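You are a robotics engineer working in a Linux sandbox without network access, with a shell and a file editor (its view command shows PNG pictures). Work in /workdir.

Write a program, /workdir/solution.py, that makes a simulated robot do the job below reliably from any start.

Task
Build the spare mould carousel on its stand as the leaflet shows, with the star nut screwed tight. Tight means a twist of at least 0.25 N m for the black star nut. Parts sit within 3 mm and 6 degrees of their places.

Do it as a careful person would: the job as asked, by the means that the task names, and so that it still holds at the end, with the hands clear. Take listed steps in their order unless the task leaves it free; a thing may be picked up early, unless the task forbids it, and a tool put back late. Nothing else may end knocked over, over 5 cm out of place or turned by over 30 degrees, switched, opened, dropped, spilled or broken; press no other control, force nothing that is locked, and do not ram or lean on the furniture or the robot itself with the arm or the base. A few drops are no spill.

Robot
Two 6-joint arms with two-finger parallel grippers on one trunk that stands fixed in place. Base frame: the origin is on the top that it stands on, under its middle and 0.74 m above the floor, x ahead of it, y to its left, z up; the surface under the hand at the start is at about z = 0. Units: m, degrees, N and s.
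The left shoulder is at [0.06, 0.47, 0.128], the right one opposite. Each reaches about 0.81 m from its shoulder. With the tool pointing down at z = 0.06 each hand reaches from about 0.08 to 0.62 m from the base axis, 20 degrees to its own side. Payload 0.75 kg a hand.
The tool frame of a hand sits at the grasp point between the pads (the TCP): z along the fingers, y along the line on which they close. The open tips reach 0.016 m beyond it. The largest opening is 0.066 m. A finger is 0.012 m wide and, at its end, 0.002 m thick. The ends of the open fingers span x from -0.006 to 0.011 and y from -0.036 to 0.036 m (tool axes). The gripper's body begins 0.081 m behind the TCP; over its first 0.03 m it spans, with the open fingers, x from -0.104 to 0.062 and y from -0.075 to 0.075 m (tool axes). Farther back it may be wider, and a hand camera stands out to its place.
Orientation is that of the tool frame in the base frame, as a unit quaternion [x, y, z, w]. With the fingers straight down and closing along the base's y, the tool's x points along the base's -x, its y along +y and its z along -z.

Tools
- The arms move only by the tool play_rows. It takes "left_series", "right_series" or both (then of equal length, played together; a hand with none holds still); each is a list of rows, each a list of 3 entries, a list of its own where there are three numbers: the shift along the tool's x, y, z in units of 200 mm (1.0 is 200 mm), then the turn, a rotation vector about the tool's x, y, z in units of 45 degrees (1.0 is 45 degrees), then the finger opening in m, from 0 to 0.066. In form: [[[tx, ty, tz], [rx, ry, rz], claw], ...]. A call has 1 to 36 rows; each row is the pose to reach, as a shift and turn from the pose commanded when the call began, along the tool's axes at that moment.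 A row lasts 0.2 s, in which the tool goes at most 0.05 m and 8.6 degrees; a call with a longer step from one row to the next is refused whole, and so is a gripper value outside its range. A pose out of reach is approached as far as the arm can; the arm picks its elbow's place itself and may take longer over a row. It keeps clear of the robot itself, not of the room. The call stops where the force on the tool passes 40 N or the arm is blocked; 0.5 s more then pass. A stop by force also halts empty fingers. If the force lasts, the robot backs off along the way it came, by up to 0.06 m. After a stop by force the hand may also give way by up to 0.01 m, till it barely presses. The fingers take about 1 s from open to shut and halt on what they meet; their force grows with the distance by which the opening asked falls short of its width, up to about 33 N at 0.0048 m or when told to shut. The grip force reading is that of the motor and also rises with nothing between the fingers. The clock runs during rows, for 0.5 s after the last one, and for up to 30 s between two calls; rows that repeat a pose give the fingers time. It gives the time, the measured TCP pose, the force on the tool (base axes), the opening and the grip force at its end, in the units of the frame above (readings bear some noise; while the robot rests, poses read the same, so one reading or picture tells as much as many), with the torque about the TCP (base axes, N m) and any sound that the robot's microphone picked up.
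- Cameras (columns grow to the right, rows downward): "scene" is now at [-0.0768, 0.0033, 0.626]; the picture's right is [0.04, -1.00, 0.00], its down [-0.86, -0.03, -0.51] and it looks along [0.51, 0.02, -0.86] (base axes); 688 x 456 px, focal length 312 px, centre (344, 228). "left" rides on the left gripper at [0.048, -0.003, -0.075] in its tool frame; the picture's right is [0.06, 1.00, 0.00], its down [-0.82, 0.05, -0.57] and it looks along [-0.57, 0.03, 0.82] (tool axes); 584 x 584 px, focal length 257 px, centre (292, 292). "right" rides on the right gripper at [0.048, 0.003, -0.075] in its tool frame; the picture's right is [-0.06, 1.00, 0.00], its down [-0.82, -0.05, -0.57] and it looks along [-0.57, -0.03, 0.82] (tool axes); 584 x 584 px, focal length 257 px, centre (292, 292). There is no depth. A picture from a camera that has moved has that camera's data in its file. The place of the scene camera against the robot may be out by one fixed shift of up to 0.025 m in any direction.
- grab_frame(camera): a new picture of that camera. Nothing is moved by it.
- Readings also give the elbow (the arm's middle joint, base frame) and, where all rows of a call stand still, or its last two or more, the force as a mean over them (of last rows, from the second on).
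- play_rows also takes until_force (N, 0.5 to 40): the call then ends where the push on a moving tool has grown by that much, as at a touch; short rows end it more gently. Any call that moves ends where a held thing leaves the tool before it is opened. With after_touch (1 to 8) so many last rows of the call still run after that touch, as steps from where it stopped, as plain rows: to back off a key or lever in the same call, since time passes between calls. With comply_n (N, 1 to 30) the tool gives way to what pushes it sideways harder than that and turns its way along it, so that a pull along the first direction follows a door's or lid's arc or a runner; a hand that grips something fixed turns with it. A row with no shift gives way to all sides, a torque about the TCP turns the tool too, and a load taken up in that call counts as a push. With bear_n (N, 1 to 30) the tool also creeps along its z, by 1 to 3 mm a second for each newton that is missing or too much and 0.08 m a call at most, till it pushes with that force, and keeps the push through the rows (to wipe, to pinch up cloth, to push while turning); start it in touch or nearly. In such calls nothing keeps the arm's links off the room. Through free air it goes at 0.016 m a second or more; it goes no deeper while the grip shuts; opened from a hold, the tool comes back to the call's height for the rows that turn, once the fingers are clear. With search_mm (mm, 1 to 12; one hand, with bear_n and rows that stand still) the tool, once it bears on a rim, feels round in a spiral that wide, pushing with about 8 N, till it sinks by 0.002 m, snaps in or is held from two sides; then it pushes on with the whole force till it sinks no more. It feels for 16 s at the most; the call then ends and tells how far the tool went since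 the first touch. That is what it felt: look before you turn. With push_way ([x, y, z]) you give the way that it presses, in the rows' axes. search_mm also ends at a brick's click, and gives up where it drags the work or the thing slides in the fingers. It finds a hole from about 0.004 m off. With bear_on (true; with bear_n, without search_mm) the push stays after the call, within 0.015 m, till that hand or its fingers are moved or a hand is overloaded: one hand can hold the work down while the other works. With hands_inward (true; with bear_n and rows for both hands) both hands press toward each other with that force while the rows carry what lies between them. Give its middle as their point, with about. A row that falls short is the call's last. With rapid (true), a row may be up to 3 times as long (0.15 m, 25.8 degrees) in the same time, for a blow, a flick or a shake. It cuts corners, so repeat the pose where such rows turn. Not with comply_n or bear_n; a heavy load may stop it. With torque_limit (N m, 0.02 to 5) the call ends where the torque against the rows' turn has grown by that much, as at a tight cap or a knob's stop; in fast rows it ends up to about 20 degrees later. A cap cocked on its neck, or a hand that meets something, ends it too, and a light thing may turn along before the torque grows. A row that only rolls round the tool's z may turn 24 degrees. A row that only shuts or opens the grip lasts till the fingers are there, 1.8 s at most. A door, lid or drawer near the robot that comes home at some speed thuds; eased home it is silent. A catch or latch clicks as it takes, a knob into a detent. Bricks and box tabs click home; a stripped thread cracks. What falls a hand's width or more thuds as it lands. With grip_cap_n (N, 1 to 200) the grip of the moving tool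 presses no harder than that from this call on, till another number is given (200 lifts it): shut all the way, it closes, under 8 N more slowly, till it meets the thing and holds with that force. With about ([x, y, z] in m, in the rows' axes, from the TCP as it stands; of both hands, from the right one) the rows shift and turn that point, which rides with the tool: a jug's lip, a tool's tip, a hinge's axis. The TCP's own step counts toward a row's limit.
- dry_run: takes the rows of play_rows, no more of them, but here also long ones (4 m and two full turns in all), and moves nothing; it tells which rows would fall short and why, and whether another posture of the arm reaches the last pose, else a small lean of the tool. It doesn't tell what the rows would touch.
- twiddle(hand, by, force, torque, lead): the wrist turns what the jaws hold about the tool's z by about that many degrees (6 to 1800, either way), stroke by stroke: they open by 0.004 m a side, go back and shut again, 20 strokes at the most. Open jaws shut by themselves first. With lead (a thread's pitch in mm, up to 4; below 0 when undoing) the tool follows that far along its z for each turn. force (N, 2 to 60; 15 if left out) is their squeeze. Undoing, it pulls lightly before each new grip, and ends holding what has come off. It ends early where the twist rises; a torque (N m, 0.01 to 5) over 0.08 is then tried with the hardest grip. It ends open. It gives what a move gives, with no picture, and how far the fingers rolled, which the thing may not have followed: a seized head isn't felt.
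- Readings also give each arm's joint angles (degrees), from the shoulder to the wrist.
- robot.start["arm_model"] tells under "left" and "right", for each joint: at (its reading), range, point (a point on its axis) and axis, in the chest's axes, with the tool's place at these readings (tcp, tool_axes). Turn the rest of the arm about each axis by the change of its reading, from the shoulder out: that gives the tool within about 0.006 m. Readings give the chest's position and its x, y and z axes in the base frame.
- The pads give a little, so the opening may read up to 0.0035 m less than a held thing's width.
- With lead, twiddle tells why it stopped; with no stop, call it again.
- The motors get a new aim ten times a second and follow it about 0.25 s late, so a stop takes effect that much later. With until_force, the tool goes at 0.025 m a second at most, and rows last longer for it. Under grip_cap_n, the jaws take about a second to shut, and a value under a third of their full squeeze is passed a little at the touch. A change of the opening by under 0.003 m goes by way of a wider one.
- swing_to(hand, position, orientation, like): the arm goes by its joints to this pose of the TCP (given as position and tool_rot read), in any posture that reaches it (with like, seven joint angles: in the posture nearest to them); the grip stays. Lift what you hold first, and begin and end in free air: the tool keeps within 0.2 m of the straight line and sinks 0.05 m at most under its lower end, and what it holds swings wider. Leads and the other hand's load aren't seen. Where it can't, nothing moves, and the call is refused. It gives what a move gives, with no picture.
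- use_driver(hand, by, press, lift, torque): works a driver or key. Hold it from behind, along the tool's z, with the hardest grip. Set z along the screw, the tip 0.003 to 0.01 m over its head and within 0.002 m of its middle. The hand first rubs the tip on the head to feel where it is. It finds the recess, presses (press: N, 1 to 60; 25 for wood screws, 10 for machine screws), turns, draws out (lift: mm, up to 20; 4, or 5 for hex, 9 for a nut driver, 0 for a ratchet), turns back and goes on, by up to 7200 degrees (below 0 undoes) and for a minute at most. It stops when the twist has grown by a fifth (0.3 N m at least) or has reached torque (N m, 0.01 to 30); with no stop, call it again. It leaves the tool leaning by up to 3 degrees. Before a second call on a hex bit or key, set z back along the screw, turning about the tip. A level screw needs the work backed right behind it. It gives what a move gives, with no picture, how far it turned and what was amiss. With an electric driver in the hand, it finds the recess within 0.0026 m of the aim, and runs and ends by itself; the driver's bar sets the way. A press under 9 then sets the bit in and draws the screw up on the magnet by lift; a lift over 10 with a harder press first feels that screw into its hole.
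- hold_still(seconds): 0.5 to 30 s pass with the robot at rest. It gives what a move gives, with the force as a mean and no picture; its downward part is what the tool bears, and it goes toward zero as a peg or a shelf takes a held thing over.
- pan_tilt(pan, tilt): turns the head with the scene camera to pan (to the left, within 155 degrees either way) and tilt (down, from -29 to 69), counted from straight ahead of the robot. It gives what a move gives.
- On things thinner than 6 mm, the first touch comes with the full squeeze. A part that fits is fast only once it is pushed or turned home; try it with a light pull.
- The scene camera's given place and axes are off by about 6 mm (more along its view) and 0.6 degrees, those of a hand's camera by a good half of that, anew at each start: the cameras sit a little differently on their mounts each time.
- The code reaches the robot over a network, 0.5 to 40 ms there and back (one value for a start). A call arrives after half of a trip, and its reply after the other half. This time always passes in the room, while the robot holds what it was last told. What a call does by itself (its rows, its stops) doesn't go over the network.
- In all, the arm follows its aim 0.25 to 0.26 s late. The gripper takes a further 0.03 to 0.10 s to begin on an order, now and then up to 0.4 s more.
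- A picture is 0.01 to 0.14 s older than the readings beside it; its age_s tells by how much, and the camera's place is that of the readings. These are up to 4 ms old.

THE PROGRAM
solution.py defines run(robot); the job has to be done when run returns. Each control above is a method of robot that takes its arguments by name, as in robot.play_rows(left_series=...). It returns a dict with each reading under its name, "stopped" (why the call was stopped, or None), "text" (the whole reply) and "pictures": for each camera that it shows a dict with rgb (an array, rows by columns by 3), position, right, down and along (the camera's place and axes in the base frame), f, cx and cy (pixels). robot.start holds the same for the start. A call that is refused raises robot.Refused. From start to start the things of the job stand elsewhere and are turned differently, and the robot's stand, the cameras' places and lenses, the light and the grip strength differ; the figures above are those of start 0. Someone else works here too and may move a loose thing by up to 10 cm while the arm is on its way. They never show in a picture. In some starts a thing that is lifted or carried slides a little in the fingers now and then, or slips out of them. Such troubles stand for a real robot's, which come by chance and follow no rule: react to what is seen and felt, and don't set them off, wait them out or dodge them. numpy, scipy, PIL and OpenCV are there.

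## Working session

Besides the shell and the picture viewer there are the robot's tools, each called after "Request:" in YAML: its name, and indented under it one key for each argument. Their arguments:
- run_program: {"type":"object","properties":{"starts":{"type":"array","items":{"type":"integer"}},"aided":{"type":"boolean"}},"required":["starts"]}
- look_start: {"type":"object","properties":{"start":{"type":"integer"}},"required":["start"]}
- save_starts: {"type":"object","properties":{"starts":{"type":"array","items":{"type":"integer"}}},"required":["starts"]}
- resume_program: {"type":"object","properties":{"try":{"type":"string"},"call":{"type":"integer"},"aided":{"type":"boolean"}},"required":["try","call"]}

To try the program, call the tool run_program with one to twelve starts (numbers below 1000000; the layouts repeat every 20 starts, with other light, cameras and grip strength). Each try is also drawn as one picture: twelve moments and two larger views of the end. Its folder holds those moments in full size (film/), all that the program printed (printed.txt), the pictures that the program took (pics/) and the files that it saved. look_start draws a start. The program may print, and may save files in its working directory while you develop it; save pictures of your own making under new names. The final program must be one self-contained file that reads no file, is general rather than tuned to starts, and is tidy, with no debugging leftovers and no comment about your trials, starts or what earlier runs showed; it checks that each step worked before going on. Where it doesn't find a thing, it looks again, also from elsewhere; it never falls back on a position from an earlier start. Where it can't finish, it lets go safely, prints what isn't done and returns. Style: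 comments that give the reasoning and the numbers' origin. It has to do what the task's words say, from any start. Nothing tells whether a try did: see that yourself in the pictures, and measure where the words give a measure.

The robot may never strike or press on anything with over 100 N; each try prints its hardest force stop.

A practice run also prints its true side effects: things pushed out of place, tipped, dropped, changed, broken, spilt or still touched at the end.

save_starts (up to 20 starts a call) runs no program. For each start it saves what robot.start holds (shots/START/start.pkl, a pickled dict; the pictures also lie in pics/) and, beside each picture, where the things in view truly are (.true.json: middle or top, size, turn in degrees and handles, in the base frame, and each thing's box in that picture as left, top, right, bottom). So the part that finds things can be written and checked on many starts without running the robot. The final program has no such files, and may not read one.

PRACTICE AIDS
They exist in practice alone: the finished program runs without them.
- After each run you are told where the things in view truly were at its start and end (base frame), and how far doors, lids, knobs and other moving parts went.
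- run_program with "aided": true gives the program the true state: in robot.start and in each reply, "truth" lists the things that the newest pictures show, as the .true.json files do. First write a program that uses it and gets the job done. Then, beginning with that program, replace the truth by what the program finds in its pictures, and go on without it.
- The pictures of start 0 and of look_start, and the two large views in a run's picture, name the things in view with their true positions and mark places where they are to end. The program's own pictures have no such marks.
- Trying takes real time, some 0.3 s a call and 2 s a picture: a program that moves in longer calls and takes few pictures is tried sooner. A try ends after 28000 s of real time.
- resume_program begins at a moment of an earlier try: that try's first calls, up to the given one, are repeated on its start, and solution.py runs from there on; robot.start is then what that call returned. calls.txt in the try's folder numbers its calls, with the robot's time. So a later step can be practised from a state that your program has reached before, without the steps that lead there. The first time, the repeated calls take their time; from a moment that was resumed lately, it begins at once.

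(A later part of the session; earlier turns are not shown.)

```bash
cd /workdir; cat src/c_view.py
```

```text
# ---------------------------------------------------------------------------------------------------------------------
# Pictures
# ---------------------------------------------------------------------------------------------------------------------

# One finger in the tool frame (mm), y counted from its pad: (z, least x, most x, inner y, outer y), tip first.
FINGER = np.array([(16.5, -2, 9, 0, 2), (0, -8, 12, 1.5, 9.5), (-20, -16, 17, 3.5, 19), (-38, -24, 30, 5, 27),
                   (-50, -30, 32, 5, 28), (-81, -24, 24, 6, 28)]) * MM


class View:
    """A picture, its camera's pose, and the maps of colours and edges that are made from it."""

    def __init__(self, picture, bench=None):
        self.arm, self.joints, self.load, self.opening, self.tool = None, None, 0.0, None, None
        self.held = []  # the shape and the pose of what the hands hold
        self.step = np.zeros(6)  # by which the camera's pose is off in this picture alone
        self.f = picture['f']
        self.centre = np.array([picture['cx'], picture['cy']]) - 0.5  # pixel indices count from a pixel's middle
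        axes = np.stack([picture['right'], picture['down'], picture['along']], 1)
        self.given = self.T = pose(Rotation.from_matrix(axes).as_matrix(), picture['position'])
        self.rgb = picture['rgb']
        self.size = np.array(self.rgb.shape[1::-1])
        self.fingers = np.zeros(self.rgb.shape[:2], bool)
        rgb = cv2.GaussianBlur(self.rgb.astype(np.float32), (0, 0), 0.7)

        # The green bench mat is the reference that takes out each camera's brightness and colour cast. A camera's
        # first picture is a wide one, in which most of what is greenish is the mat; later ones start from that.
        logs = np.log(rgb + 4)
        some = logs[::3, ::3].reshape(-1, 3)
        if bench is None:
            bench = np.median(some[(some @ [-0.5, 1, -0.5] > 0.1) & (some[:, 1] > 3.8)], 0)
        for _ in range(3):
            off = some - bench
            mat = (np.hypot(off[:, 0] - off[:, 1], off[:, 2] - off[:, 1]) < 0.08) & (abs(off[:, 1]) < 0.5)
            bench = np.median(some[mat], 0) if mat.mean() > 0.1 else bench
        self.bench = bench
        logs -= self.bench
        light, red, blue = logs[..., 1], logs[..., 0] - logs[..., 1], logs[..., 2] - logs[..., 1]
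        # In these terms the mat is at (0, 0), and all that is grey or white at about (0.18, 0.16).
        self.colour = {
            'bench': (np.hypot(red, blue) < 0.11) & (light < 0.5) & (light > -0.8),
            'grey': (np.hypot(red - 0.17, blue - 0.165) < 0.085) & (light > -0.75),
            'cream': (red > 0.15) & (red < 0.34) & (blue < 0.055) & (blue > np.minimum(0.2 * light - 0.27, -0.1)),
            'yellow': (red > 0.1) & (red < 0.26 - 0.4 * blue) & (blue < np.clip(0.15 * light - 0.19, -0.22, -0.08)),
            'wood': (red > 0.33) & (red > 0.24 - 0.4 * blue) & (red < 0.8) & (blue < 0.02),
            'red': (red > 0.62) & (blue > -0.15),
            'blue': (blue > 0.3) & (red < 0.12),
            'black': (light < -0.35) & (np.hypot(red, blue) > 0.09) & (abs(blue - 0.1) < 0.2) & (red < 0.45),
        }
        self.colour['brass'] = self.colour['yellow'] | (rgb.max(2) > 235)  # mirroring the lamp, it glares white
        # A thin polished stem blurs with what is behind it.
        self.colour['steel'] = ndimage.binary_dilation((np.hypot(red - 0.17, blue - 0.165) < 0.115) & (light > -0.6))
        # Brightness, green against purple, yellow against blue: grey things and highlights show only in the first.
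        r, g, b = np.moveaxis(rgb / np.exp(self.bench + [0.18, 0, 0.16]).astype(np.float32), 2, 0) * 85
        self.planes = np.dstack([(r + g + b) / 1.7, 2.2 * g - 1.1 * (r + b), 1.1 * (r - b)])
        self.grains = {}

    def hold(self, arm):
        """Note that the camera rides on this arm, and blank what its fingers cover."""
        self.arm, self.joints, self.load, self.opening = arm, arm.read.copy(), arm.load, arm.opening
        self.place()
        if arm.part:
            self.held = [(arm.part, self.tool @ arm.in_hand)]
        mask = np.zeros(self.rgb.shape[:2], np.uint8)
        for side in (1, -1):
            corners = [[(x, side * (self.opening / 2 + y), z) for x in (x0, x1) for y in (y0, y1)]
                       for z, x0, x1, y0, y1 in FINGER]
            for lower, upper in zip(corners, corners[1:]):
                points = carry(inverse(arm.mount), np.array(lower + upper))
                points[:, 2] = np.maximum(points[:, 2], 4 * MM)
                cv2.fillConvexPoly(mask, cv2.convexHull(self.pixels(points).round().astype(np.int32)), 1)
        self.fingers = cv2.dilate(mask, np.ones((5, 5), np.uint8)) > 0

    def place(self):
        """Take the camera's pose from its arm's present calibration."""
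        self.T = self.given @ nudge(self.step)
        if self.arm:
            self.T = self.arm.forward(self.arm.true(self.joints, self.load)) @ self.arm.mount @ nudge(self.step)
            self.tool = self.T @ inverse(self.arm.mount)

    def fade(self):
        """Free the memory of the maps; the calibration needs only the camera's pose."""
        self.rgb = self.planes = self.colour = self.grains = self.fingers = None

    def pixels(self, points):
        """Of points in the camera's frame."""
        return points[..., :2] / np.maximum(points[..., 2:], 1e-3) * self.f + self.centre

    def project(self, points):
        return self.pixels(carry(inverse(self.T), points))

    def inside(self, uv, border=3):
        return ((uv > border) & (uv < self.size - 1 - border)).all(-1)

    def at(self, image, uv):
        u, v = np.moveaxis(np.clip(uv + 0.5, 0, self.size - 1).astype(int), -1, 0)
        return image[v, u]

    def shows(self, points, others=()):
        """Which points are in the picture and hidden neither by the fingers nor by the other things."""
        uv = self.project(points)
        covered = self.at(self.fingers, uv)
        if self.arm:  # the camera sits between the fingers, so they cannot hide what they hold
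            covered &= abs(carry(inverse(self.tool), points)[:, 1]) > self.opening / 2 + 1.5 * MM
        good = self.inside(uv) & ~covered
        for shape, T in others:
            back = inverse(T)
            good &= ~shape.hides(carry(back, points), carry(back, self.T[None, :3, 3])[0], -0.7 * MM)
        return good

    def outline(self, shape, T, others=(), pitch=3):
        """The visible edge points of a thing (in its own frame), their pixels and the edges' normals there."""
        eye = (inverse(T) @ self.T)[:3, 3]
        points, ways = shape.outline(eye, pitch * length(eye - shape.middle) / self.f)
        keep = ~shape.hides(points, eye) & self.shows(carry(T, points), others)
        points, ways = points[keep], ways[keep]
        uv = self.project(carry(T, points))
        along = self.project(carry(T, points + 1e-4 * ways)) - uv
        return points, uv, along[:, ::-1] * [1, -1] / (length(along)[:, None] + 1e-12)

    def skin(self, shape, T, others=()):
        """The visible points of a thing's surface, and the colours that they should have."""
        points = carry(T, shape.skin)
        keep = ~shape.hides(shape.skin, (inverse(T) @ self.T)[:3, 3]) & self.shows(points, others)
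        return points[keep], shape.colours[keep]

    def cover(self, solids, grow):
        """For each pixel how far away the far side of the thing there is; 0 where there is none."""
        depths = np.zeros(self.rgb.shape[:2], np.float32)
        for shape, T in solids:
            for block in carry(inverse(self.T) @ T, shape.blocks.reshape(-1, 3)).reshape(shape.blocks.shape):
                if block[:, 2].min() > 0.01:
                    corners = cv2.convexHull(self.pixels(block).round().astype(np.int32))
                    cv2.fillConvexPoly(depths, corners, float(block[:, 2].max()))
        return cv2.dilate(depths, np.ones((2 * grow + 1,) * 2, np.uint8))

    def colour_match(self, uv, colours):
        """The share of pixels with the right colour; each of a thing's colours counts alike, however small its patch."""
        shares = [self.at(self.colour[c], uv[..., colours == c, :]).mean(-1) for c in sorted(set(colours) - {''})]
        return np.mean(shares, 0) if shares else np.zeros(uv.shape[:-2])

    def shade(self, shape, T):
        """Highlights mislead only from near by, where they stand apart from the true edges, and not under the hand."""
        held = self.held and length(carry(inverse(self.tool) @ T, shape.middle[None])[0] - UP * 0.02) < 0.04
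        return shape.shade if length(T[:3, 3] - self.T[:3, 3]) < 0.9 * MM * self.f and not held else max(shape.shade, 0.45)

    def grain(self, shade):
        """How clearly an edge runs at each pixel, as the cosine and sine of twice its normal's angle."""
        if shade not in self.grains:
            planes = self.planes * np.float32([shade, 1, 1])
            gx, gy = cv2.Sobel(planes, cv2.CV_32F, 1, 0) / 8, cv2.Sobel(planes, cv2.CV_32F, 0, 1) / 8
            xx, xy, yy = (cv2.GaussianBlur(m.sum(2), (0, 0), 1.0) for m in (gx * gx, gx * gy, gy * gy))
            self.grains[shade] = np.dstack([xx - yy, 2 * xy]) / (xx + yy + 10)[..., None]  # 10: above the noise
        return self.grains[shade]

    def edge_match(self, uv, normals, shade):
        double = np.stack([normals[:, 0] ** 2 - normals[:, 1] ** 2, 2 * normals[:, 0] * normals[:, 1]], 1)
        return (self.at(self.grain(shade), uv) * double).sum(-1).mean(-1)

    def profiles(self, uv, normals, reach):
        """The picture along each normal in half pixels, averaged over three pixels along the edge."""
        steps = span(reach + 1, 0.5)
        total = 0
        for aside in (-1, 0, 1):
            at = ((uv + aside * normals[:, ::-1] * [1, -1])[:, None] + steps[:, None] * normals[:, None]).astype(np.float32)
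            total = total + cv2.remap(self.planes, at[..., 0], at[..., 1], cv2.INTER_CUBIC, borderMode=cv2.BORDER_REPLICATE)
        return total / 3, steps


def peaks(slope, steps, reach):
    """For each row of slopes the place and the height of its best peak; strong and near ones are preferred."""
    left, mid, right = slope[:, :-2], slope[:, 1:-1], slope[:, 2:]
    merit = np.where((mid >= left) & (mid > right), np.sqrt(np.maximum(mid, 0)) * np.exp(-(steps[1:-1] / reach) ** 2), 0)
    i, j = np.arange(len(slope)), merit.argmax(1)
    a, b, c = left[i, j], mid[i, j], right[i, j]
    between = np.clip(0.25 * (a - c) / np.minimum(a - 2 * b + c, -1e-6), -0.25, 0.25)
    return steps[1:-1][j] + between, np.where(merit.max(1) > 0, b, 0)


class Sighting:
    """A thing's pose as one picture gives it.

    seen: the pose in the camera's frame, which stays true when the calibration changes
    root: turns a small step in the thing's own frame into multiples of the sighting's uncertainty
    edges, colours: the shares of its visible outline and surface that the picture bears out
    shown: the share of its outline that is in sight
    """

    def __init__(self, view, shape, T, information, edges, colours, shown):
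        self.view, self.shape, self.seen = view, shape, inverse(view.T) @ T
        self.edges, self.colours, self.shown, self.miss = edges, colours, shown, 0.0
        # However sharp the picture, the models are good to 0.2 degrees and 0.15 mm only.
        floor = np.diag(np.r_[np.radians([0.2] * 3), [0.15 * MM] * 3] ** 2)
        values, vectors = np.linalg.eigh(information @ np.linalg.inv(np.eye(6) + floor @ information))
        self.root = (vectors * np.sqrt(np.maximum(values, 0))).T
        self.merit, self.good = edges + 0.5 * colours, edges > 0.45 and colours > 0.5
        self.range = length(self.middle - view.T[:3, 3])

    @property
    def T(self):
        return self.view.T @ self.seen

    @property
    def middle(self):
        return carry(self.T, self.shape.middle[None])[0]


def best_shift(view, shape, T, shifts, others=()):
    """Of the shifted poses the one that agrees best with the picture's edges and colours, after its score."""
    points, _, normals = view.outline(shape, T, others, pitch=4)
    if len(points) < 10:
        return -1.0, T
    skin, colours = view.skin(shape, T, others)
    score = view.edge_match(view.project(carry(T, points)[None] + shifts[:, None]), normals, view.shade(shape, T))
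    score = score + 0.6 * view.colour_match(view.project(skin[None] + shifts[:, None]), colours)
    return score.max(), pose(at=shifts[score.argmax()]) @ T


def fit(view, shape, T, others=(), slack=(10, 10, 10, 0.02, 0.02, 0.02), about=None, reaches=(5, 3.5, 2.5, 2, 2)):
    """Move a pose till the thing's outline lies on the picture's edges; None if too little of it shows.

    slack is how far the pose may be out beforehand, in degrees and m along the axes of the pose 'about'.
    """
    about = pose(at=carry(T, shape.middle[None])[0]) if about is None else about
    prior = np.diag(1 / np.r_[np.radians(slack[:3]), slack[3:]] ** 2)
    local, moved = inverse(about) @ T, np.zeros(6)
    probes = nudge(np.eye(6) * 1e-5)
    for reach in reaches:
        points, uv, normals = view.outline(shape, T, others)
        if len(points) < 12:
            return None
        profile, steps = view.profiles(uv, normals, reach)
        off, strength = peaks(length((profile[:, 2:] - profile[:, :-2]) * [view.shade(shape, T), 1, 1]), steps[1:-1], reach)
        found, trust = uv + off[:, None] * normals, np.clip((strength - 2) / 10, 0, 1)

        def misses(poses):
            return ((view.project(carry(poses, points)) - found) * normals).sum(-1)

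        for _ in range(3):
            miss = misses(T)
            slope = ((misses(about @ nudge(moved + np.eye(6) * 1e-5) @ local) - miss) / 1e-5).T
            # Neighbouring points err alike, so each counts as if it were good to 1.5 px only.
            weight = trust / (1 + (miss / (0.25 * reach)) ** 2) / 1.5 ** 2
            moved -= np.linalg.solve(slope.T @ (slope * weight[:, None]) + prior, slope.T @ (weight * miss) + prior @ moved)
            T = about @ nudge(moved) @ local
    miss = misses(T)
    slope = ((misses(T @ probes) - miss) / 1e-5).T
    skin, colours = view.skin(shape, T, others)
    eye = (inverse(T) @ view.T)[:3, 3]
    whole = shape.outline(eye, 3 * length(eye - shape.middle) / view.f)[0]
    return Sighting(view, shape, T, slope.T @ (slope * weight[:, None]), np.mean((abs(miss) < 1) & (strength > 3.5)),
                    float(view.colour_match(view.project(skin), colours)), len(points) / np.sum(~shape.hides(whole, eye)))


def best_fit(view, shape, starts, shifts, others=(), tries=3, **limits):
    """The best sighting from among these poses, each with any of the shifts."""
    rough = sorted((best_shift(view, shape, T, shifts, others) for T in starts), key=lambda r: -r[0])
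    fits = [fit(view, shape, T, others, **limits) for score, T in rough[:tries] if score > 0.15]
    return max(filter(None, fits), key=lambda s: s.merit, default=None)


def find_mount(view, arm):
    """The camera's true place on the gripper, from the edges of the dark fingers in its picture.

    The mount is off by about 2.5 mm and 0.25 degrees. That matters most, since each grasp is aimed from this camera.
    """
    tip_near, tip_far, root_far, root_near = np.array([(8.35, 0.47, 17.24), (-1.52, 0, 16.03), (-23.03, 6.05, -43.0),
                                                       (13.89, 14.4, -12.0)]) * MM + [0, arm.opening / 2, 0]
    points, ways, outward = [], [], []
    for a, b, shares, sign in ((tip_near, tip_far, np.linspace(0.25, 0.75, 4), 1), (tip_far, root_far, np.linspace(0.05, 0.85, 24), 1),
                               (tip_near, root_near, np.linspace(0.08, 0.9, 20), -1)):
        for side in (1, -1):
            points.append((a + shares[:, None] * (b - a)) * [1, side, 1])
            ways.append(np.tile((b - a) * [1, side, 1], (len(shares), 1)))
            outward += [sign * side] * len(shares)
    points, ways, outward = np.vstack(points), np.vstack(ways), np.array(outward)[:, None]
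    prior = np.diag(1 / np.r_[np.radians([0.25] * 3), [2.5 * MM] * 3] ** 2)
    step = np.zeros(6)

    def pixels(steps, of=points):
        return view.pixels(carry(inverse(arm.mount @ nudge(steps)), of))

    for reach in (40, 30, 20, 12, 8, 5, 4):
        uv = pixels(step)
        along = pixels(step, points + 1e-3 * ways) - uv
        normals = along[:, ::-1] * [-1, 1] * outward / length(along)[:, None]
        profile, steps = view.profiles(uv, normals, reach)
        light = profile[..., 0]
        dark = np.roll(light, 6, 1)[:, 1:-1] < 80  # 3 px inside the edge; the mat reads 134
        rise = light[:, 2:] - light[:, :-2]
        off, strength = peaks(np.minimum(rise, 17) * dark + 0.05 * rise, steps[1:-1], reach)
        found = uv + off[:, None] * normals
        for _ in range(3):
            miss = ((pixels(step) - found) * normals).sum(1)
            slope = ((((pixels(step + np.eye(6) * 1e-5) - found) * normals).sum(-1) - miss) / 1e-5).T
            weight = np.clip(strength / 13, 0, 1) ** 2 / (1 + (miss / (0.15 * reach)) ** 2)
            step -= np.linalg.solve(slope.T @ (slope * weight[:, None]) + prior, slope.T @ (weight * miss) + prior @ step)
    return arm.mount @ nudge(step), np.mean((abs(miss) < 1) & (strength > 4))
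```

```bash
cd /workdir; cat src/d_arm.py src/e_world.py
```

```text
# ---------------------------------------------------------------------------------------------------------------------
# The arms
# ---------------------------------------------------------------------------------------------------------------------

OPEN = 0.066
MASS = {RING: 0.14, PLATE: 0.45, CUP: 0.06, EJECTOR: 0.08, BELL: 0.08, NUT: 0.08}  # kg
# The hand cameras' nominal mounts in the tool frame: a rotation vector (degrees) and a place.
MOUNTS = {'left': ((-28.06, -26.44, 83.58), (0.048, -0.0027, -0.0744)),
          'right': ((-26.84, -28.55, 90.19), (0.0476, 0.0029, -0.0743))}


class Arm:
    """One arm. There are three sets of joint angles: the commanded, the read and the true ones.

    The read ones trail the command by the servo's sag and by friction, which follow() makes up for. The true ones
    differ from the read ones by fixed offsets and by the links' flex, which the calibration finds.
    """
    UPPER, FORE, HAND = (0.06, 0, 0.3), 0.3, 0.1997  # the links, from robot.start['arm_model']
    # Degrees of sag for each N m of the arm's own weight and of a load, and half the width of the band of friction.
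    SAG, LOAD_SAG = np.array([0, 0.15, 0.14, 0.6, 0.6, 0]), np.array([0, 0.216, 0.25, 1.55, 0.73, 0])
    FRICTION = np.array([0.13, 0.54, 0.43, 0.1, 0.15, 0.08])

    def __init__(self, robot, name):
        self.robot, self.name, self.side = robot, name, 1 if name == 'right' else -1
        model = robot.start['arm_model'][name]
        self.shoulder = np.add(model['point'][1], robot.start['chest position'])
        self.low, self.high = np.delete(model['range'], 2, 0).T  # the third of the seven readings is no joint
        self.errors = np.zeros(18)  # the joints' offsets (degrees) and flex (degrees per N m), and a step of the mount
        self.bracket = pose(Rotation.from_rotvec(MOUNTS[name][0], degrees=True).as_matrix(), MOUNTS[name][1])
        self.fix = pose()  # what the last picture showed to be amiss in the calibration, here and now
        self.claw = OPEN
        self.part = self.in_hand = self.width = None  # what it holds: the shape, its pose in the tool frame, its width
        self.measured = False  # whether the last picture showed that pose
        self.command = None
        self.bias, self.friction = np.zeros(6), self.FRICTION.copy()
        self.doubt = np.tile(np.diag([0.15, 0.06]) ** 2, (6, 1, 1))
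        self.note(robot.start)

    # -- kinematics

    @property
    def load(self):
        return MASS[self.part] if self.part else 0.0

    @property
    def mount(self):
        return self.bracket @ nudge(self.errors[12:])

    def links(self, q):
        upper = pose(at=self.shoulder) @ turn('z', self.side * q[..., 0]) @ turn('y', q[..., 1])
        elbow = upper @ shift(*self.UPPER) @ turn('y', q[..., 2] - 90)
        wrist = elbow @ turn('x', self.side * q[..., 3]) @ shift(self.FORE) @ turn('y', q[..., 4])
        return upper, elbow, wrist, wrist @ turn('x', self.side * q[..., 5]) @ shift(self.HAND) @ turn('y', 90)

    def forward(self, q):
        return self.links(q)[3]

    def backward(self, T):
        """The joint angles for a tool pose, with the elbow up and the wrist bent forward; nan out of reach."""
        wrist = T[..., :3, 3] - self.HAND * T[..., :3, 2] - self.shoulder
        far, upper = length(wrist), length(self.UPPER)
        with np.errstate(invalid='ignore'):
            at_shoulder = np.degrees(np.arccos((upper ** 2 + far ** 2 - self.FORE ** 2) / (2 * upper * far)))
            at_elbow = np.degrees(np.arccos((upper ** 2 + self.FORE ** 2 - far ** 2) / (2 * upper * self.FORE)))
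        crank = angle(np.array(self.UPPER), UP)
        waist, lean, bend = heading(wrist), angle(wrist, UP) - at_shoulder - crank, 180 - at_elbow + crank
        M = inverse(turn('z', waist) @ turn('y', lean + bend - 90)) @ T @ turn('y', -90)
        rest = np.degrees([np.arctan2(M[..., 1, 0], -M[..., 2, 0]), np.arccos(np.clip(M[..., 0, 0], -1, 1)),
                           np.arctan2(M[..., 0, 1], M[..., 0, 2])])
        return np.stack([self.side * waist, lean, bend, self.side * rest[0], rest[1], self.side * rest[2]], -1)

    def torques(self, q):
        """The joints' torques (N m) from the arm's own weight, and from 1 kg in the hand."""
        upper, elbow, wrist, tool = self.links(q)
        axes = np.stack([upper[..., :3, 1] * 0, upper[..., :3, 1], elbow[..., :3, 1], self.side * elbow[..., :3, 0],
                         wrist[..., :3, 1], self.side * tool[..., :3, 2]], -2)
        pivots = np.stack([T[..., :3, 3] for T in (upper, upper, elbow, wrist, wrist, wrist)], -2)

        def weight(T, *point):
            return (axes * np.cross((T @ shift(*point))[..., None, :3, 3] - pivots, -9.81 * UP)).sum(-1)

        # Masses (kg) that fit the measured sag; each loads only the joints before it.
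        own = (0.8 * weight(upper, 0.03, 0, 0.15) * (np.arange(6) < 2) + 0.75 * weight(elbow, 0.15) * (np.arange(6) < 3)
               + 0.9 * weight(tool, -0.015, 0, -0.11))
        return own, weight(tool, 0, 0, 0.02)

    def true(self, read, load):
        own, each = self.torques(read)
        return read + self.errors[:6] + self.errors[6:12] * (own + each * np.asarray(load)[..., None])

    def reading(self, true):
        read = true
        for _ in range(3):
            read = read + true - self.true(read, self.load)
        return read

    def sag(self, read):
        own, each = self.torques(read)
        return self.SAG * own + self.LOAD_SAG * each * self.load + self.bias

    def joints_for(self, T):
        return self.reading(self.backward(inverse(self.fix) @ T))

    def tool_at(self, read):
        return self.fix @ self.forward(self.true(read, self.load))

    @property
    def tool(self):
        return self.tool_at(self.read)

    def strain(self, q):
        """How awkward each posture is; inf where the arm cannot take it."""
        with np.errstate(invalid='ignore'):
            spare = np.minimum(q - self.low, self.high - q).min(-1)
            # Near full stretch and with a straight wrist, small moves of the tool take large ones of the joints.
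            spare = np.minimum(spare, np.minimum(q[..., 2] - 30, q[..., 4] - 12))
            return np.where(spare > 3, 4 / np.maximum(spare, 1) + (q[..., 3] / 120) ** 2 + (q[..., 5] / 250) ** 2, np.inf)

    # -- motion

    def note(self, reply):
        read = pose(Rotation.from_quat(reply[self.name + '_tool_rot']).as_matrix(), reply[self.name + '_position'])
        self.read = self.backward(read)  # finer than the joints' own readings
        self.opening = reply[self.name + '_width']
        return reply

    def take_command(self):
        """Rows count from the commanded pose. After a stop or a skill that is unknown, so it is set anew."""
        command = self.read - self.sag(self.read)
        T = self.forward(command)
        self.note(self.robot.swing_to(hand=self.name, position=T[:3, 3].tolist(), like=np.insert(command, 2, 0).tolist(),
                                      orientation=Rotation.from_matrix(T[:3, :3]).as_quat().tolist()))
        self.command = command

    def play(self, commands):
        """Send joint commands as rows, in as many calls as it takes."""
        while len(commands):
            steps = step_of(inverse(self.forward(self.command)) @ self.forward(commands[:36]))
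            steps = steps[:np.argmax(np.r_[length(steps[:, :3]) > np.radians(120), True])]
            rows = [[(s[3:] / 0.2).tolist(), (np.degrees(s[:3]) / 45).tolist(), self.claw] for s in steps]
            self.command = None
            reply = self.rows(rows)
            self.command, commands = commands[len(rows) - 1], commands[len(rows):]
        return reply

    def rows(self, rows, **options):
        reply = self.note(self.robot.play_rows(**{self.name + '_series': rows}, **options))
        if self.part and self.opening < self.width - 6 * MM:
            lost, self.part = self.part, None
            raise Trouble(f'the {lost.name} has slipped out of the fingers')
        if reply['stopped']:
            raise Trouble(f"the {self.name} arm stopped: {reply['stopped']}")
        return reply

    def withdraw(self, way):
        """Shift the tool by this much (base axes) from wherever it is commanded to be."""
        shares = np.r_[0, 0, np.linspace(0, 1, 2 + int(length(way) / 0.012))]  # the fingers move first
        self.command = None
        self.rows([[(share * way @ self.tool[:3, :3] / 0.2).tolist(), [0, 0, 0], self.claw] for share in shares])

    def follow(self, way, speed=0.16, learn=True):
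        """Go through these joint angles (closely spaced, as they are to read) at this speed in m/s."""
        if self.command is None:
            self.take_command()
        way = np.vstack([self.read, way])
        steps = step_of(inverse(self.forward(way[:-1])) @ self.forward(way[1:]))
        # A row lasts 0.2 s. 6 degrees a row leaves room for the lead below the limit of 8.6.
        rows = np.r_[0, np.cumsum(np.maximum(length(steps[:, 3:]) / (0.2 * speed), np.degrees(length(steps[:, :3])) / 6))]
        count = int(rows[-1]) + 1
        shares = np.linspace(0, 1, count + 1) if count < 3 else np.r_[0, (np.arange(count + 1) + 0.5) / (count + 1), 1]
        q = np.stack([np.interp(shares * rows[-1], rows, column) for column in way.T], 1)
        # Each joint is led by its friction the way it has to go. The lead is kept till the joint has caught up and
        # then taken off, or the joint would creep on.
        sense = np.clip(np.diff(q, axis=0) / 0.02, -1, 1)
        level = q[1:] - self.sag(q[1:])
        led = level + self.friction * sense
        reply = self.play(np.vstack([led, led[-1], led[-1], led[-1], level[-1]]))
        if learn:
            self.learn(self.read - q[-1], sense[-1], abs(q[-1] - q[0]))
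        return reply

    def learn(self, miss, sense, travel):
        """A Kalman step on each joint's sag and friction. The sag is less sure after a long way."""
        self.doubt[:, 0, 0] += min(0.1, 0.02 + 0.003 * travel.max()) ** 2
        for j in np.flatnonzero((abs(sense) == 1) & (travel > 0.2)):
            h = np.array([1, -sense[j]])
            gain = self.doubt[j] @ h / (h @ self.doubt[j] @ h + 0.15 ** 2)
            self.bias[j] += gain[0] * miss[j]
            self.friction[j] += gain[1] * miss[j]
            self.doubt[j] -= np.outer(gain, h @ self.doubt[j])

    def line(self, start, goal):
        """The joint angles along a straight way of the tool."""
        step = step_of(inverse(start) @ goal)
        count = 2 + int(max(length(step[3:]) / 0.01, length(step[:3]) / 0.07))
        return self.joints_for(start @ nudge(np.linspace(0, 1, count)[1:, None] * step))

    def grip(self, claw):
        if self.command is None:
            self.take_command()
        self.claw = float(claw)
        return self.play(np.tile(self.command, (3, 1)))


# ---------------------------------------------------------------------------------------------------------------------
# The map of the bench
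# ---------------------------------------------------------------------------------------------------------------------

# How far a thing may be from its first guess: in tilt about x and y and in turn (degrees), then along x, y and z.
FLAT = (0.15, 0.15, 20, 0.05, 0.05, 0.3 * MM)   # it stands on the bench
PROPPED = (8, 8, 20, 0.05, 0.05, 5 * MM)        # it lies, and may lean on something
FITTED = (1.5, 1.5, 20, 2 * MM, 2 * MM, 2 * MM) # it was put into the carousel
BENCH = np.array([(-0.1, -0.68), (0.8, 0.68)])  # the corners of what the arms can reach
PARTS_AREA = np.array([(-0.06, -0.56), (0.72, 0.56)])  # the part of it between the arms' feet and the side leaflets


def weights(slack):
    return 1 / np.r_[np.radians(slack[:3]), slack[3:]]


class Thing:
    """A thing for as long as it stays in one place."""

    def __init__(self, shape, T, slack):
        self.shape, self.slack, self.step = shape, slack, np.zeros(6)
        self.pivot = pose(at=carry(T, shape.middle[None])[0])
        self.local = inverse(self.pivot) @ T
        self.sightings, self.doubts = [], 0

    @property
    def T(self):
        return self.pivot @ nudge(self.step) @ self.local

    @property
    def middle(self):
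        return self.pivot[:3, 3] + self.step[3:]


class Clutter:
    """The heights of all that is not on the map by name. Space is free once a camera has looked through it."""
    CELL = 0.008
    LEVELS = np.array([0, 10, 20, 35, 50, 70, 100, 130, 170, 220, 290]) * MM  # the leaflets end below the last

    def __init__(self):
        x, y = (np.arange(a, b, self.CELL) for a, b in BENCH.T)
        self.points = lattice(x, y, self.LEVELS).reshape(len(x), len(y), -1, 3)
        self.free = np.zeros(self.points.shape[:3], bool)
        self.suspect = np.zeros(self.points.shape[:2], bool)
        self.field = None

    def carve(self, view, depths):
        """depths: how far the sight is clear at each pixel, 0 where it ends on something unknown."""
        local = carry(inverse(view.T), self.points.reshape(-1, 3)).reshape(self.points.shape)
        uv = view.pixels(local)
        seen = view.inside(uv) & (local[..., 2] > 0.05) & ~view.at(view.fingers, uv)
        clear = view.at(depths, uv)
        self.free |= seen & (local[..., 2] < clear)
        self.suspect |= (seen & (clear == 0))[..., 0]
        self.field = None

    def heights(self):
        """Nothing here overhangs, so a column is free from its lowest free level on; two in a row must agree."""
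        free = self.free.copy()
        free[..., :-1] &= self.free[..., 1:]
        free[..., 0] |= ~self.suspect
        free[..., -1] = True
        return self.LEVELS[free.argmax(2)]

    def distance(self, points):
        if self.field is None:
            self.field = ndimage.distance_transform_edt(self.heights()[..., None] <= np.arange(46) * self.CELL, self.CELL)
        index = (points - np.r_[BENCH[0], 0]) / self.CELL
        return ndimage.map_coordinates(self.field, np.moveaxis(index, -1, 0), order=1, mode='nearest') - self.CELL / 2


class World:
    """Where the things are, and the calibration that makes all pictures of them agree."""
    KIT = {STAND: 1, PLATE: 1, RACK: 1, BELL: 1, CUP: 5, RING: 1, NUT: 1, EJECTOR: 5}
    # How far the arms' errors may go: the joints' offsets and flex, and the mount once the fingers have placed it.
    ARM_SLACK = np.r_[[2.5] * 6, 1e-3, 0.1, 0.1, 0.4, 0.4, 1e-3, np.radians([0.25] * 3), [0.5 * MM] * 3]
    SCENE_SLACK = (0.7, 0.7, 0.7, 0.015, 0.015, 0.015)

    def __init__(self, arms):
        self.arms = arms
        self.things = []   # those that are there now
        self.history = []  # these and those that have been moved since; their sightings still calibrate
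        self.clutter = Clutter()
        self.scene_step = np.zeros(6)  # the head stays put, so all its pictures are off alike

    def all(self, shape):
        return [t for t in self.things if t.shape is shape]

    def add(self, shape, T, slack):
        self.things.append(Thing(shape, T, slack))
        self.history.append(self.things[-1])
        return self.things[-1]

    def solids(self, without=()):
        return [(t.shape, t.T) for t in self.things if t not in without]

    def screens(self, view, shape, middle, without=(), extra=0.0):
        """The things that may stand between the camera and a thing there."""
        ray = middle - view.T[:3, 3]
        found = []
        for other, T in self.solids(without) + view.held:
            to = carry(T, other.middle[None])[0] - view.T[:3, 3]
            share = np.clip(to @ ray / (ray @ ray), 0, 1)
            if length(to - share * ray) < other.reach + share * (shape.reach + extra):
                found.append((other, T))
        return found

    # -- calibration

    def adjust(self):
        """Least squares over the arms' errors, each picture's own error and the things' poses."""
        marks = [t for t in self.history if t.sightings]
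        pairs = [(k, s) for k, t in enumerate(marks) for s in t.sightings]
        if not pairs:
            return
        sightings, mark_of = [s for _, s in pairs], np.array([k for k, _ in pairs])
        views = list({s.view: 0 for s in sightings})
        view_of = np.array([views.index(s.view) for s in sightings])
        arm_of = np.array([self.arms.index(v.arm) if v.arm else 0 for v in views])
        step_ids = np.array([k + 1 if v.arm else 0 for k, v in enumerate(views)])
        first_view, first_mark = 36, 36 + 6 * (len(views) + 1)
        x = np.concatenate([a.errors for a in self.arms] + [self.scene_step] + [v.step for v in views] + [t.step for t in marks])
        prior = np.concatenate([1 / self.ARM_SLACK] * 2 + [weights(self.SCENE_SLACK)]
                               + [weights((0.12,) * 3 + (0.6 * MM,) * 3) / (1 + 6 * v.load) for v in views]
                               + [weights(t.slack) for t in marks]) ** 2
        columns = np.hstack([18 * arm_of[view_of, None] + np.arange(18), first_view + 6 * step_ids[view_of, None] + np.arange(6),
                             first_mark + 6 * mark_of[:, None] + np.arange(6)])
        seen, roots = np.array([s.seen for s in sightings]), np.array([s.root for s in sightings])
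        pivots, places = np.array([t.pivot for t in marks]), np.array([t.local for t in marks])
        riders = [(arm, [k for k, v in enumerate(views) if v.arm is arm]) for arm in self.arms]

        def misses(x):
            cameras = np.array([v.given for v in views])
            for k, (arm, own) in enumerate(riders):
                arm.errors = x[18 * k:18 * k + 18]
                if own:
                    joints = arm.true(np.array([views[i].joints for i in own]), [views[i].load for i in own])
                    cameras[own] = arm.forward(joints) @ arm.mount
            cameras = cameras @ nudge(x[first_view:first_mark].reshape(-1, 6)[step_ids])
            mapped = inverse(pivots @ nudge(x[first_mark:].reshape(-1, 6)) @ places)
            return (roots @ step_of(mapped[mark_of] @ cameras[view_of] @ seen)[..., None])[..., 0]

        def slopes(x, miss):
            """Each sighting depends on 30 unknowns, so all those of one kind can be probed at once."""
            found = np.zeros((len(sightings), 6, 30))
            for k in range(30):
                probe = x.copy()
                probe[columns[:, k]] += 1e-6
                found[..., k] = (misses(probe) - miss) / 1e-6
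            return sparse.csr_matrix((found.ravel(), np.repeat(columns, 6, 0).ravel(), 30 * np.arange(miss.size + 1)),
                                     (miss.size, len(x)))

        for round_ in range(6):
            miss = misses(x)
            if round_ % 3 == 0:
                slope = slopes(x, miss)
            trust = np.repeat(1 / (1 + (miss ** 2).sum(1) / 16), 6)  # a sighting 4 sigma off counts half
            normal = (slope.T @ sparse.diags(trust) @ slope).toarray() + np.diag(prior)
            x = x - np.linalg.solve(normal, slope.T @ (trust * miss.ravel()) + prior * x)
        for s, miss in zip(sightings, misses(x)):
            s.miss = length(miss)
        steps = x[first_view:first_mark].reshape(-1, 6)
        self.scene_step = steps[0]
        for view, k in zip(views, step_ids):
            view.step = steps[k]
            view.place()
        for thing, step in zip(marks, x[first_mark:].reshape(-1, 6)):
            thing.step = step

    def align(self, view):
        """Turn a camera whose arm is not calibrated yet till the things' colours fall on the picture's."""
        skins = [view.skin(t.shape, t.T) for t in self.things]
        skins = [(carry(inverse(view.T), p[::1 + len(p) // 40]), c[::1 + len(p) // 40]) for p, c in skins if len(p) > 10]
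        best = np.zeros(3)
        for reach, pitch in ((7.5, 1.5), (1.5, 0.3)):
            turns = best + np.radians(lattice(*[span(reach, pitch)] * 3))
            poses = inverse(nudge(np.c_[turns, np.zeros_like(turns)]))
            score = sum(view.colour_match(view.pixels(carry(poses, p)), c) for p, c in skins) - 5 * length(turns) ** 2
            best = turns[score.argmax()]
        view.step = np.r_[best, 0, 0, 0]
        view.place()

    # -- seeing

    def track(self, view, thing, reach=0.009):
        """Look for a thing about where the map has it. None if too little of it is in sight to tell."""
        local = carry(inverse(view.T), thing.middle[None])
        if local[0, 2] < 0.02 or not view.inside(view.pixels(local), -thing.shape.reach / local[0, 2] * view.f)[0]:
            return None
        others = self.screens(view, thing.shape, thing.middle, [thing], reach)
        pitch = max(2 * length(local[0]) / view.f, reach / 8)
        shifts = lattice(span(reach, pitch), span(reach, pitch), [0])
        score, T = best_shift(view, thing.shape, thing.T, shifts, others)
        sighting = fit(view, thing.shape, T, others, slack=tuple(np.hypot(thing.slack, (2, 2, 0, 0, 0, 0.006))))
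        return sighting if sighting and sighting.shown > 0.25 else None

    def vanished(self, view, thing):
        """Whether the picture shows the bench where the thing should be."""
        points, _ = view.skin(thing.shape, thing.T, self.screens(view, thing.shape, thing.middle, [thing]))
        return len(points) > 0.15 * len(thing.shape.skin) and view.at(view.colour['bench'], view.project(points)).mean() > 0.5

    def cover(self, view, grow):
        return view.cover(self.solids() + view.held, grow)

    def lacking(self, view, shape):
        """A thing seen but once may be a look-alike, so it does not end the search."""
        sure = [t for t in self.all(shape) if len(t.sightings) != 1 or t.sightings[0].view is view]
        return len(sure) + sum(s is shape for s, _ in view.held) < self.KIT[shape]

    def seeds(self, view, shape, known):
        """Rays to patches of the shape's colour that lie on the bench and that no known thing accounts for."""
        colour, radius, mark = shape.mark
        eye = view.T[:3, 3]
        z = carry(shape.rests[0][0], mark[None])[0, 2]
        x, y = (np.arange(a, b, 0.004) for a, b in PARTS_AREA.T)
        local = carry(inverse(view.T), lattice(x, y, [z]))
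        uv = view.pixels(local)
        patch = view.at(view.colour[colour] & ~known & ~view.fingers, uv) & view.inside(uv) & (local[:, 2] > 0.03)
        patch &= length(local) < 2 * (eye[2] - z)  # seen from under 30 degrees, things are too much alike
        size = max(3, int(1.6 * radius / 0.004))
        share = ndimage.gaussian_filter(patch.reshape(len(x), len(y)).astype(np.float32), size / 3, mode='constant')
        found, ground = [], view.colour['bench'] | known | view.fingers
        for i, j in zip(*np.nonzero((share == ndimage.maximum_filter(share, size)) & (share > 0.15))):
            # A drawing on a leaflet has no bench round it.
            if view.at(ground, view.project(circle(1.3 * radius + 0.01, 24) + [x[i], y[j], 0])).mean() > 0.4:
                found.append((share[i, j], np.array([x[i], y[j], z]) - eye))
        return [ray for _, ray in sorted(found, key=lambda f: -f[0])[:12]]

    def identify(self, view, shape, ray):
        """The best sighting of the shape in any of its ways to lie, with its patch of colour on this ray."""
        eye, reach = view.T[:3, 3], 0.008 + 0.15 * shape.reach
        pitch = max(1.5 * length(ray) / view.f, reach / 6)
        shifts, coarse = (lattice(span(reach, p), span(reach, p), [0]) for p in (pitch, reach / 2))
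        others = self.screens(view, shape, eye + ray, extra=shape.reach)
        fits = []
        for rests in shape.rests:
            marks = carry(rests, shape.mark[2][None])[:, 0]
            starts = pose(at=(eye + ray * (marks[:, 2:] - eye[2]) / ray[2] - marks) * [1, 1, 0]) @ rests
            uv = view.project(carry(starts, shape.skin[::2])[:, None] + coarse[:, None])
            rough = view.colour_match(uv, shape.colours[::2]).max(1)
            if rough.max() > 0.4:
                fits.append(best_fit(view, shape, starts[np.argsort(-rough)[:10]], shifts, others, 2, slack=(5, 5, 10, 0.02, 0.02, 0.01)))
        return max((s for s in fits if s and s.shown > 0.45), key=lambda s: s.merit, default=None)

    def detect(self, view, shape):
        """Put the things of this shape on the map that the picture shows for the first time."""
        known = self.cover(view, 2) > 0
        for ray in self.seeds(view, shape, known):
            if not self.lacking(view, shape):
                break
            if view.at(known, view.project(view.T[None, :3, 3] + ray))[0]:
                continue
            sighting = self.identify(view, shape, ray)
            if not sighting:
                continue
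            # A true part is all there is in its place: just outside its outline the bench shows.
            inner, outer = (view.cover([(shape, sighting.T)], grow) > 0 for grow in (2, 5))
            band = outer & ~inner & ~known & ~view.fingers
            sighting.clean = view.colour['bench'][band].mean() if band.any() else 1
            self.log(view, shape, ray, sighting)
            if sighting.edges > 0.6 and sighting.colours > 0.65 and sighting.clean > 0.7:
                self.enter(sighting)
                known |= inner

    def log(self, *a):
        pass

    def enter(self, sighting):
        """A new thing. If it stands flat, the bench fixes its height and tilt."""
        shape, T = sighting.shape, sighting.T
        flat = aligned(T, UP * np.sign(T[2, 2]))
        flat[2, 3] = shape.height * (T[2, 2] < 0)
        if shape is not EJECTOR and angle(T[:3, 2], flat[:3, 2]) < 6 and abs(T[2, 3] - flat[2, 3]) < 0.004 + 0.04 * sighting.range:
            thing = self.add(shape, flat, FLAT)
        else:
            thing = self.add(shape, T, PROPPED)
        thing.sightings.append(sighting)
        return thing

    def carve(self, view):
        bench = cv2.erode(cv2.morphologyEx(view.colour['bench'].astype(np.uint8), cv2.MORPH_CLOSE, np.ones((2, 2))), np.ones((3, 3)))
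        self.clutter.carve(view, np.where(bench > 0, 9, self.cover(view, 4)))

    def observe(self, view, wanted=None):
        """Bring the map and the calibration up to date with a picture. Returns the things' sightings in it.

        wanted: a thing that has to show in this picture, if it is still there
        """
        if not view.arm:
            view.step = self.scene_step
            view.place()
        for thing in list(self.things):
            sighting = self.track(view, thing)
            if sighting and sighting.good:
                thing.doubts = 0
                # The sharpest sightings are kept, and the newest.
                thing.sightings = sorted(thing.sightings, key=lambda s: s.range * (s.view.arm is not None))[:9] + [sighting]
            elif thing is wanted:
                self.things.remove(thing)
            elif sighting and thing.shape is not STAND:
                thing.doubts += sighting.shown > 0.6 and sighting.range < 0.4
                if self.vanished(view, thing) or thing.doubts > np.clip(len(thing.sightings) - 1, 0, 2):
                    self.things.remove(thing)
        self.adjust()
        count = len(self.history)
        for thing, sighting in self.seen_in(view).items():
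            if sighting.miss > 6 and sighting.edges > 0.7 and sighting.range < 0.25 and thing.shape not in (STAND, RACK):
                thing.sightings.remove(sighting)  # it has been nudged
                self.things.remove(thing)
                self.enter(sighting)
        for shape in self.KIT:
            if self.lacking(view, shape):
                self.detect(view, shape)
        if len(self.history) > count:
            self.adjust()
        return self.seen_in(view)

    def seen_in(self, view):
        return {t: t.sightings[-1] for t in self.things if t.sightings and t.sightings[-1].view is view}
```

```bash
cd /workdir; cat src/f_plan.py
```

```text
# ---------------------------------------------------------------------------------------------------------------------
# Planning
# ---------------------------------------------------------------------------------------------------------------------

PAD = np.array([3, 0, 16.5]) * MM  # the middle of the fingertips in the tool frame
HOVER = 0.045                      # how far before a grasp the hand stops to look
PLAYS = (7 * MM, 3.5 * MM)         # the gap between each open finger and the part: as a rule, and in tight places


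def gripper_balls():
    """The gripper as balls (x, y, z, radius): one finger, with y counted from its pad, and the body."""
    finger = []
    for z in np.array([15.5, 11, 5, -2, -10, -20, -32, -46, -62]) * MM:
        x0, x1, y0, y1 = (np.interp(-z, -FINGER[:, 0], column) for column in FINGER.T[1:])
        r = (y1 - y0) / 2
        finger += [(x, y0 + r, z, r) for x in np.linspace(x0 + r, x1 - r, 3)]
    body = [(x, y, -95, 15) for x in (-9, 9) for y in np.linspace(-62, 62, 8)]    # the fingers' rail
    body += [(53, 0, -90, 16), (32, 0, -96, 14), (-28, 0, -95, 16), (-52, 0, -112, 18)]  # the hand camera, brackets
    body += [(x, y, z, 19) for x in (-80, -102) for y in (-9, 9) for z in (-118, -138)]  # the unused depth camera
    body += [(0, 0, z, 34) for z in (-130, -165, -200)]                           # the wrist
    return np.array(finger), np.array(body) * MM


FINGER_BALLS, BODY_BALLS = gripper_balls()


class Grip:
    """A way to hold a part: across its axis at this height and width (mm), the axis this far from the fingertips.

    With a tilt the tool leans by that much from the axis; above 0 its camera is on the low side, where it sees most.
    """

    def __init__(self, height, width, bite, tilt, cost=0.0, centre=PAD[0]):
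        self.width, self.tilt, self.cost = width * MM, tilt, cost
        self.pose = shift(z=height * MM) @ pointing(0, tilt) @ shift(-centre, 0, bite * MM - PAD[2])


def grips(height, width, bite, tilts, best=15, cost=0.0):
    return [Grip(height, width, bite, t, cost + ((t - best) / 45) ** 2) for t in tilts]


UPRIGHT_TILTS = (-15, 0, 15, 30)
LYING_TILTS = (-45, 45, 60, 90, -90, 120, 135)
GRIPS = {
    RING: grips(6, 49.5, 3.5, (0, 12, 25), best=20),
    PLATE: grips(24, 40, 9, (0, 15, 25), best=5),
    CUP: grips(35, 56, 8, UPRIGHT_TILTS + LYING_TILTS) + grips(22, 56, 6, (180, 160, -135)),
    EJECTOR: grips(55.5, 32.4, 5, (0, 20, 35, 45, 55, 65, 77, 90, 105, 120, -35, -45, -55, -77, -105, 180), best=40)
    + grips(42, 7.8, 3, (77, 100, -77, -100), best=77, cost=2),
    BELL: grips(41, 54, 6, UPRIGHT_TILTS + LYING_TILTS, best=5) + grips(22, 54, 6, (180, 160, -135)),
    NUT: [Grip(11, 45, 6, 0, centre=0)] + grips(11, 45, 5, (20, 45, 90, 135, 180), cost=2),
}


class Seat:
    """Where a part is to go. It comes down its own axis, and the heights count from its final pose.

    entry: where it hangs clear of everything for a last look
    gates: where it meets a rim on which it may catch, highest first
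    drop: where it is let go
    base: the thing that it goes on or in
    """

    def __init__(self, T, entry, gates=(), drop=0.0, base=None):
        self.T, self.entry, self.gates, self.drop, self.base = T, entry, gates, drop, base


def level(T):
    """A round thing's pose, turned about its axis till its y is level."""
    across = np.cross(UP, T[:3, 2])
    if length(across) < 0.1:
        return T
    across /= length(across)
    return pose(np.stack([np.cross(across, T[:3, 2]), across, T[:3, 2]], 1), T[:3, 3])


class Planner:
    """Finds postures and ways among the things on the map, given as a list of (shape, pose), and the clutter."""

    def __init__(self, world, solids):
        self.world, self.solids = world, solids

    def distance(self, points, reach):
        """From each point to the nearest obstacle but the bench; exact up to the reach."""
        flat = points.reshape(-1, 3)
        out = self.world.clutter.distance(flat) - 2 * MM
        for shape, T in self.solids:
            offset = flat - carry(T, shape.middle[None])
            near = np.flatnonzero(np.einsum('ij,ij->i', offset, offset) < (shape.reach + reach) ** 2)
            out[near] = np.minimum(out[near], shape.distance(carry(inverse(T), flat[near])))
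        return out.reshape(points.shape[:-1])

    @staticmethod
    def balls(opening):
        finger = FINGER_BALLS + [0, opening / 2, 0, 0]
        return np.vstack([finger, finger * [1, -1, 1, 1], BODY_BALLS])

    def room(self, tools, opening):
        """The gripper's room at each pose: 0 where it may touch something, 1 and more where it has plenty."""
        balls = self.balls(opening)
        centres = carry(tools, balls[:, :3])
        # The fingertips are placed to a millimetre; farther back, errors of the map and of the tilt add up.
        least, plenty = (np.interp(-balls[:, 2], [0, 0.08], ends) * MM for ends in ([0.5, 3], [8, 22]))
        gaps = np.minimum(self.distance(centres, 0.06), centres[..., 2] + np.where(balls[:, 2] > 0, 6 * MM, 0)) - balls[:, 3]
        above = (centres[..., 2] > balls[:, 3]).all(-1)
        return np.where(above, ((gaps - least) / plenty).min(-1), -1)

    def costs(self, arm, tools, opening, own):
        """The cost of each short way, given as poses of the tool along the last axis but two.

        own: the shape that is between the fingers and its poses, which the open fingers have to clear
        """
        out = np.full(tools.shape[:-3], np.inf)
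        chosen = tools[..., 0, 2, 2] < -0.35  # the fingers point at least 20 degrees down
        q = arm.backward(tools[chosen])
        steady = abs(np.diff(q, axis=-2)).max((-1, -2)) < 40
        out[chosen] = np.where(steady, arm.strain(q).max(-1), np.inf)
        chosen = np.isfinite(out)
        if chosen.any():
            room = np.minimum(self.room(tools[chosen], opening).min(-1), 1)
            shape, poses = own
            balls = self.balls(opening)
            local = carry(inverse(np.broadcast_to(poses, tools[..., 0, :, :].shape)[chosen]) @ tools[chosen][:, 0], balls[:, :3])
            room[(shape.distance(local) - balls[:, 3]).min(-1) < 0.5 * MM] = -1
            out[chosen] += np.where(room > 0, 4 * (1 - room) ** 2, np.inf)
        return out

    @staticmethod
    def turns(shape):
        """The turns about a part's axis at which it may be gripped. The nut's hollows take the pads."""
        return turn('z', {PLATE: np.arange(0, 360, 6), NUT: np.arange(0, 360, 60)}.get(shape, np.arange(0, 360, 15)))

    def picks(self, arm, shape, poses, grip, play=PLAYS[0]):
        """The tool's poses and their costs for gripping a part at each of these poses from each side."""
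        tools = poses[:, None] @ self.turns(shape) @ grip.pose
        ways = [tools @ shift(z=-back) for back in (0, HOVER / 3, HOVER)] + [shift(z=0.04) @ tools]
        costs = self.costs(arm, np.stack(ways, 2), min(OPEN, grip.width + 2 * play), (shape, poses[:, None]))
        return tools, costs + grip.cost + 0.5 * (tools[..., 2, 1] / 0.5) ** 2  # the jaws had best close level

    def places(self, arm, shape, seats, in_part, width, turns=None):
        """The same for setting it on each of these seats, turned each way, with the tool at this pose in its frame."""
        poses = np.array([shift(z=s.drop) @ s.T for s in seats])[:, None] @ (self.turns(shape) if turns is None else turns)
        heights = np.array([np.linspace(0, s.entry - s.drop, 4) for s in seats])
        tools = poses @ in_part
        return tools, self.costs(arm, shift(z=heights[:, None]) @ tools[:, :, None], min(OPEN, width + 8 * MM), (shape, poses))

    def way(self, arm, goal):
        """Joint angles from here to the goal, no higher than it takes to have room: a part may slip."""
        start, end = arm.read, arm.joints_for(goal)
        if not np.isfinite(end).all():
            raise Trouble('out of reach')

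        def raised(q, height):
            T = arm.tool_at(q)
            inward = (arm.shoulder - T[:3, 3]) * [1, 1, 0]
            for share in (0, 0.05, 0.1, 0.2, 0.3):
                up = arm.joints_for(pose(at=share * inward + UP * max(height - T[2, 3], 0)) @ T)
                if np.isfinite(arm.strain(up)) and abs(up - q).max() < 70:
                    return up
            return q - [0, min(35, 110 * max(height - T[2, 3], 0)), 0, 0, 0, 0]  # leaning back always lifts

        best = (np.inf, None)
        for height in [0] + list(np.arange(min(arm.tool[2, 3], goal[2, 3]) + 0.02, 0.36, 0.025)):
            corners = [start, raised(start, height), raised(end, height), end]
            q = np.vstack([np.linspace(a, b, 2 + int(abs(b - a).max() / 2.5))[1:] for a, b in zip(corners, corners[1:])])
            tools = arm.tool_at(q)
            room = self.room(tools, arm.opening)
            _, elbow, wrist, _ = arm.links(q)
            forearm = np.linspace(wrist[:, :3, 3], elbow[:, :3, 3], 6, axis=1)[:, :4]
            room = np.minimum(room, (self.distance(forearm, 0.06).min(1) - 0.03) / 0.02)
            if arm.part:
                hull = carry(tools @ arm.in_hand, arm.part.hull)
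                room = np.minimum(room, np.minimum(self.distance(hull, 0.03), hull[..., 2]).min(1) / 0.02)
            # Near its ends a way cannot have more room than they have.
            tips = tools[:, :3, 3]
            wanted = np.minimum(1, np.minimum(*(room[k] - 0.15 + length(tips - tips[k]) / 0.12 for k in (0, -1))))
            lack = np.maximum(wanted - room, 0).max()
            if lack < best[0]:
                best = (lack, q, ((room < 0) & (room < wanted)).any())
            if lack == 0:
                break
        if best[2]:
            raise Trouble('no free way')
        return best[1]
```

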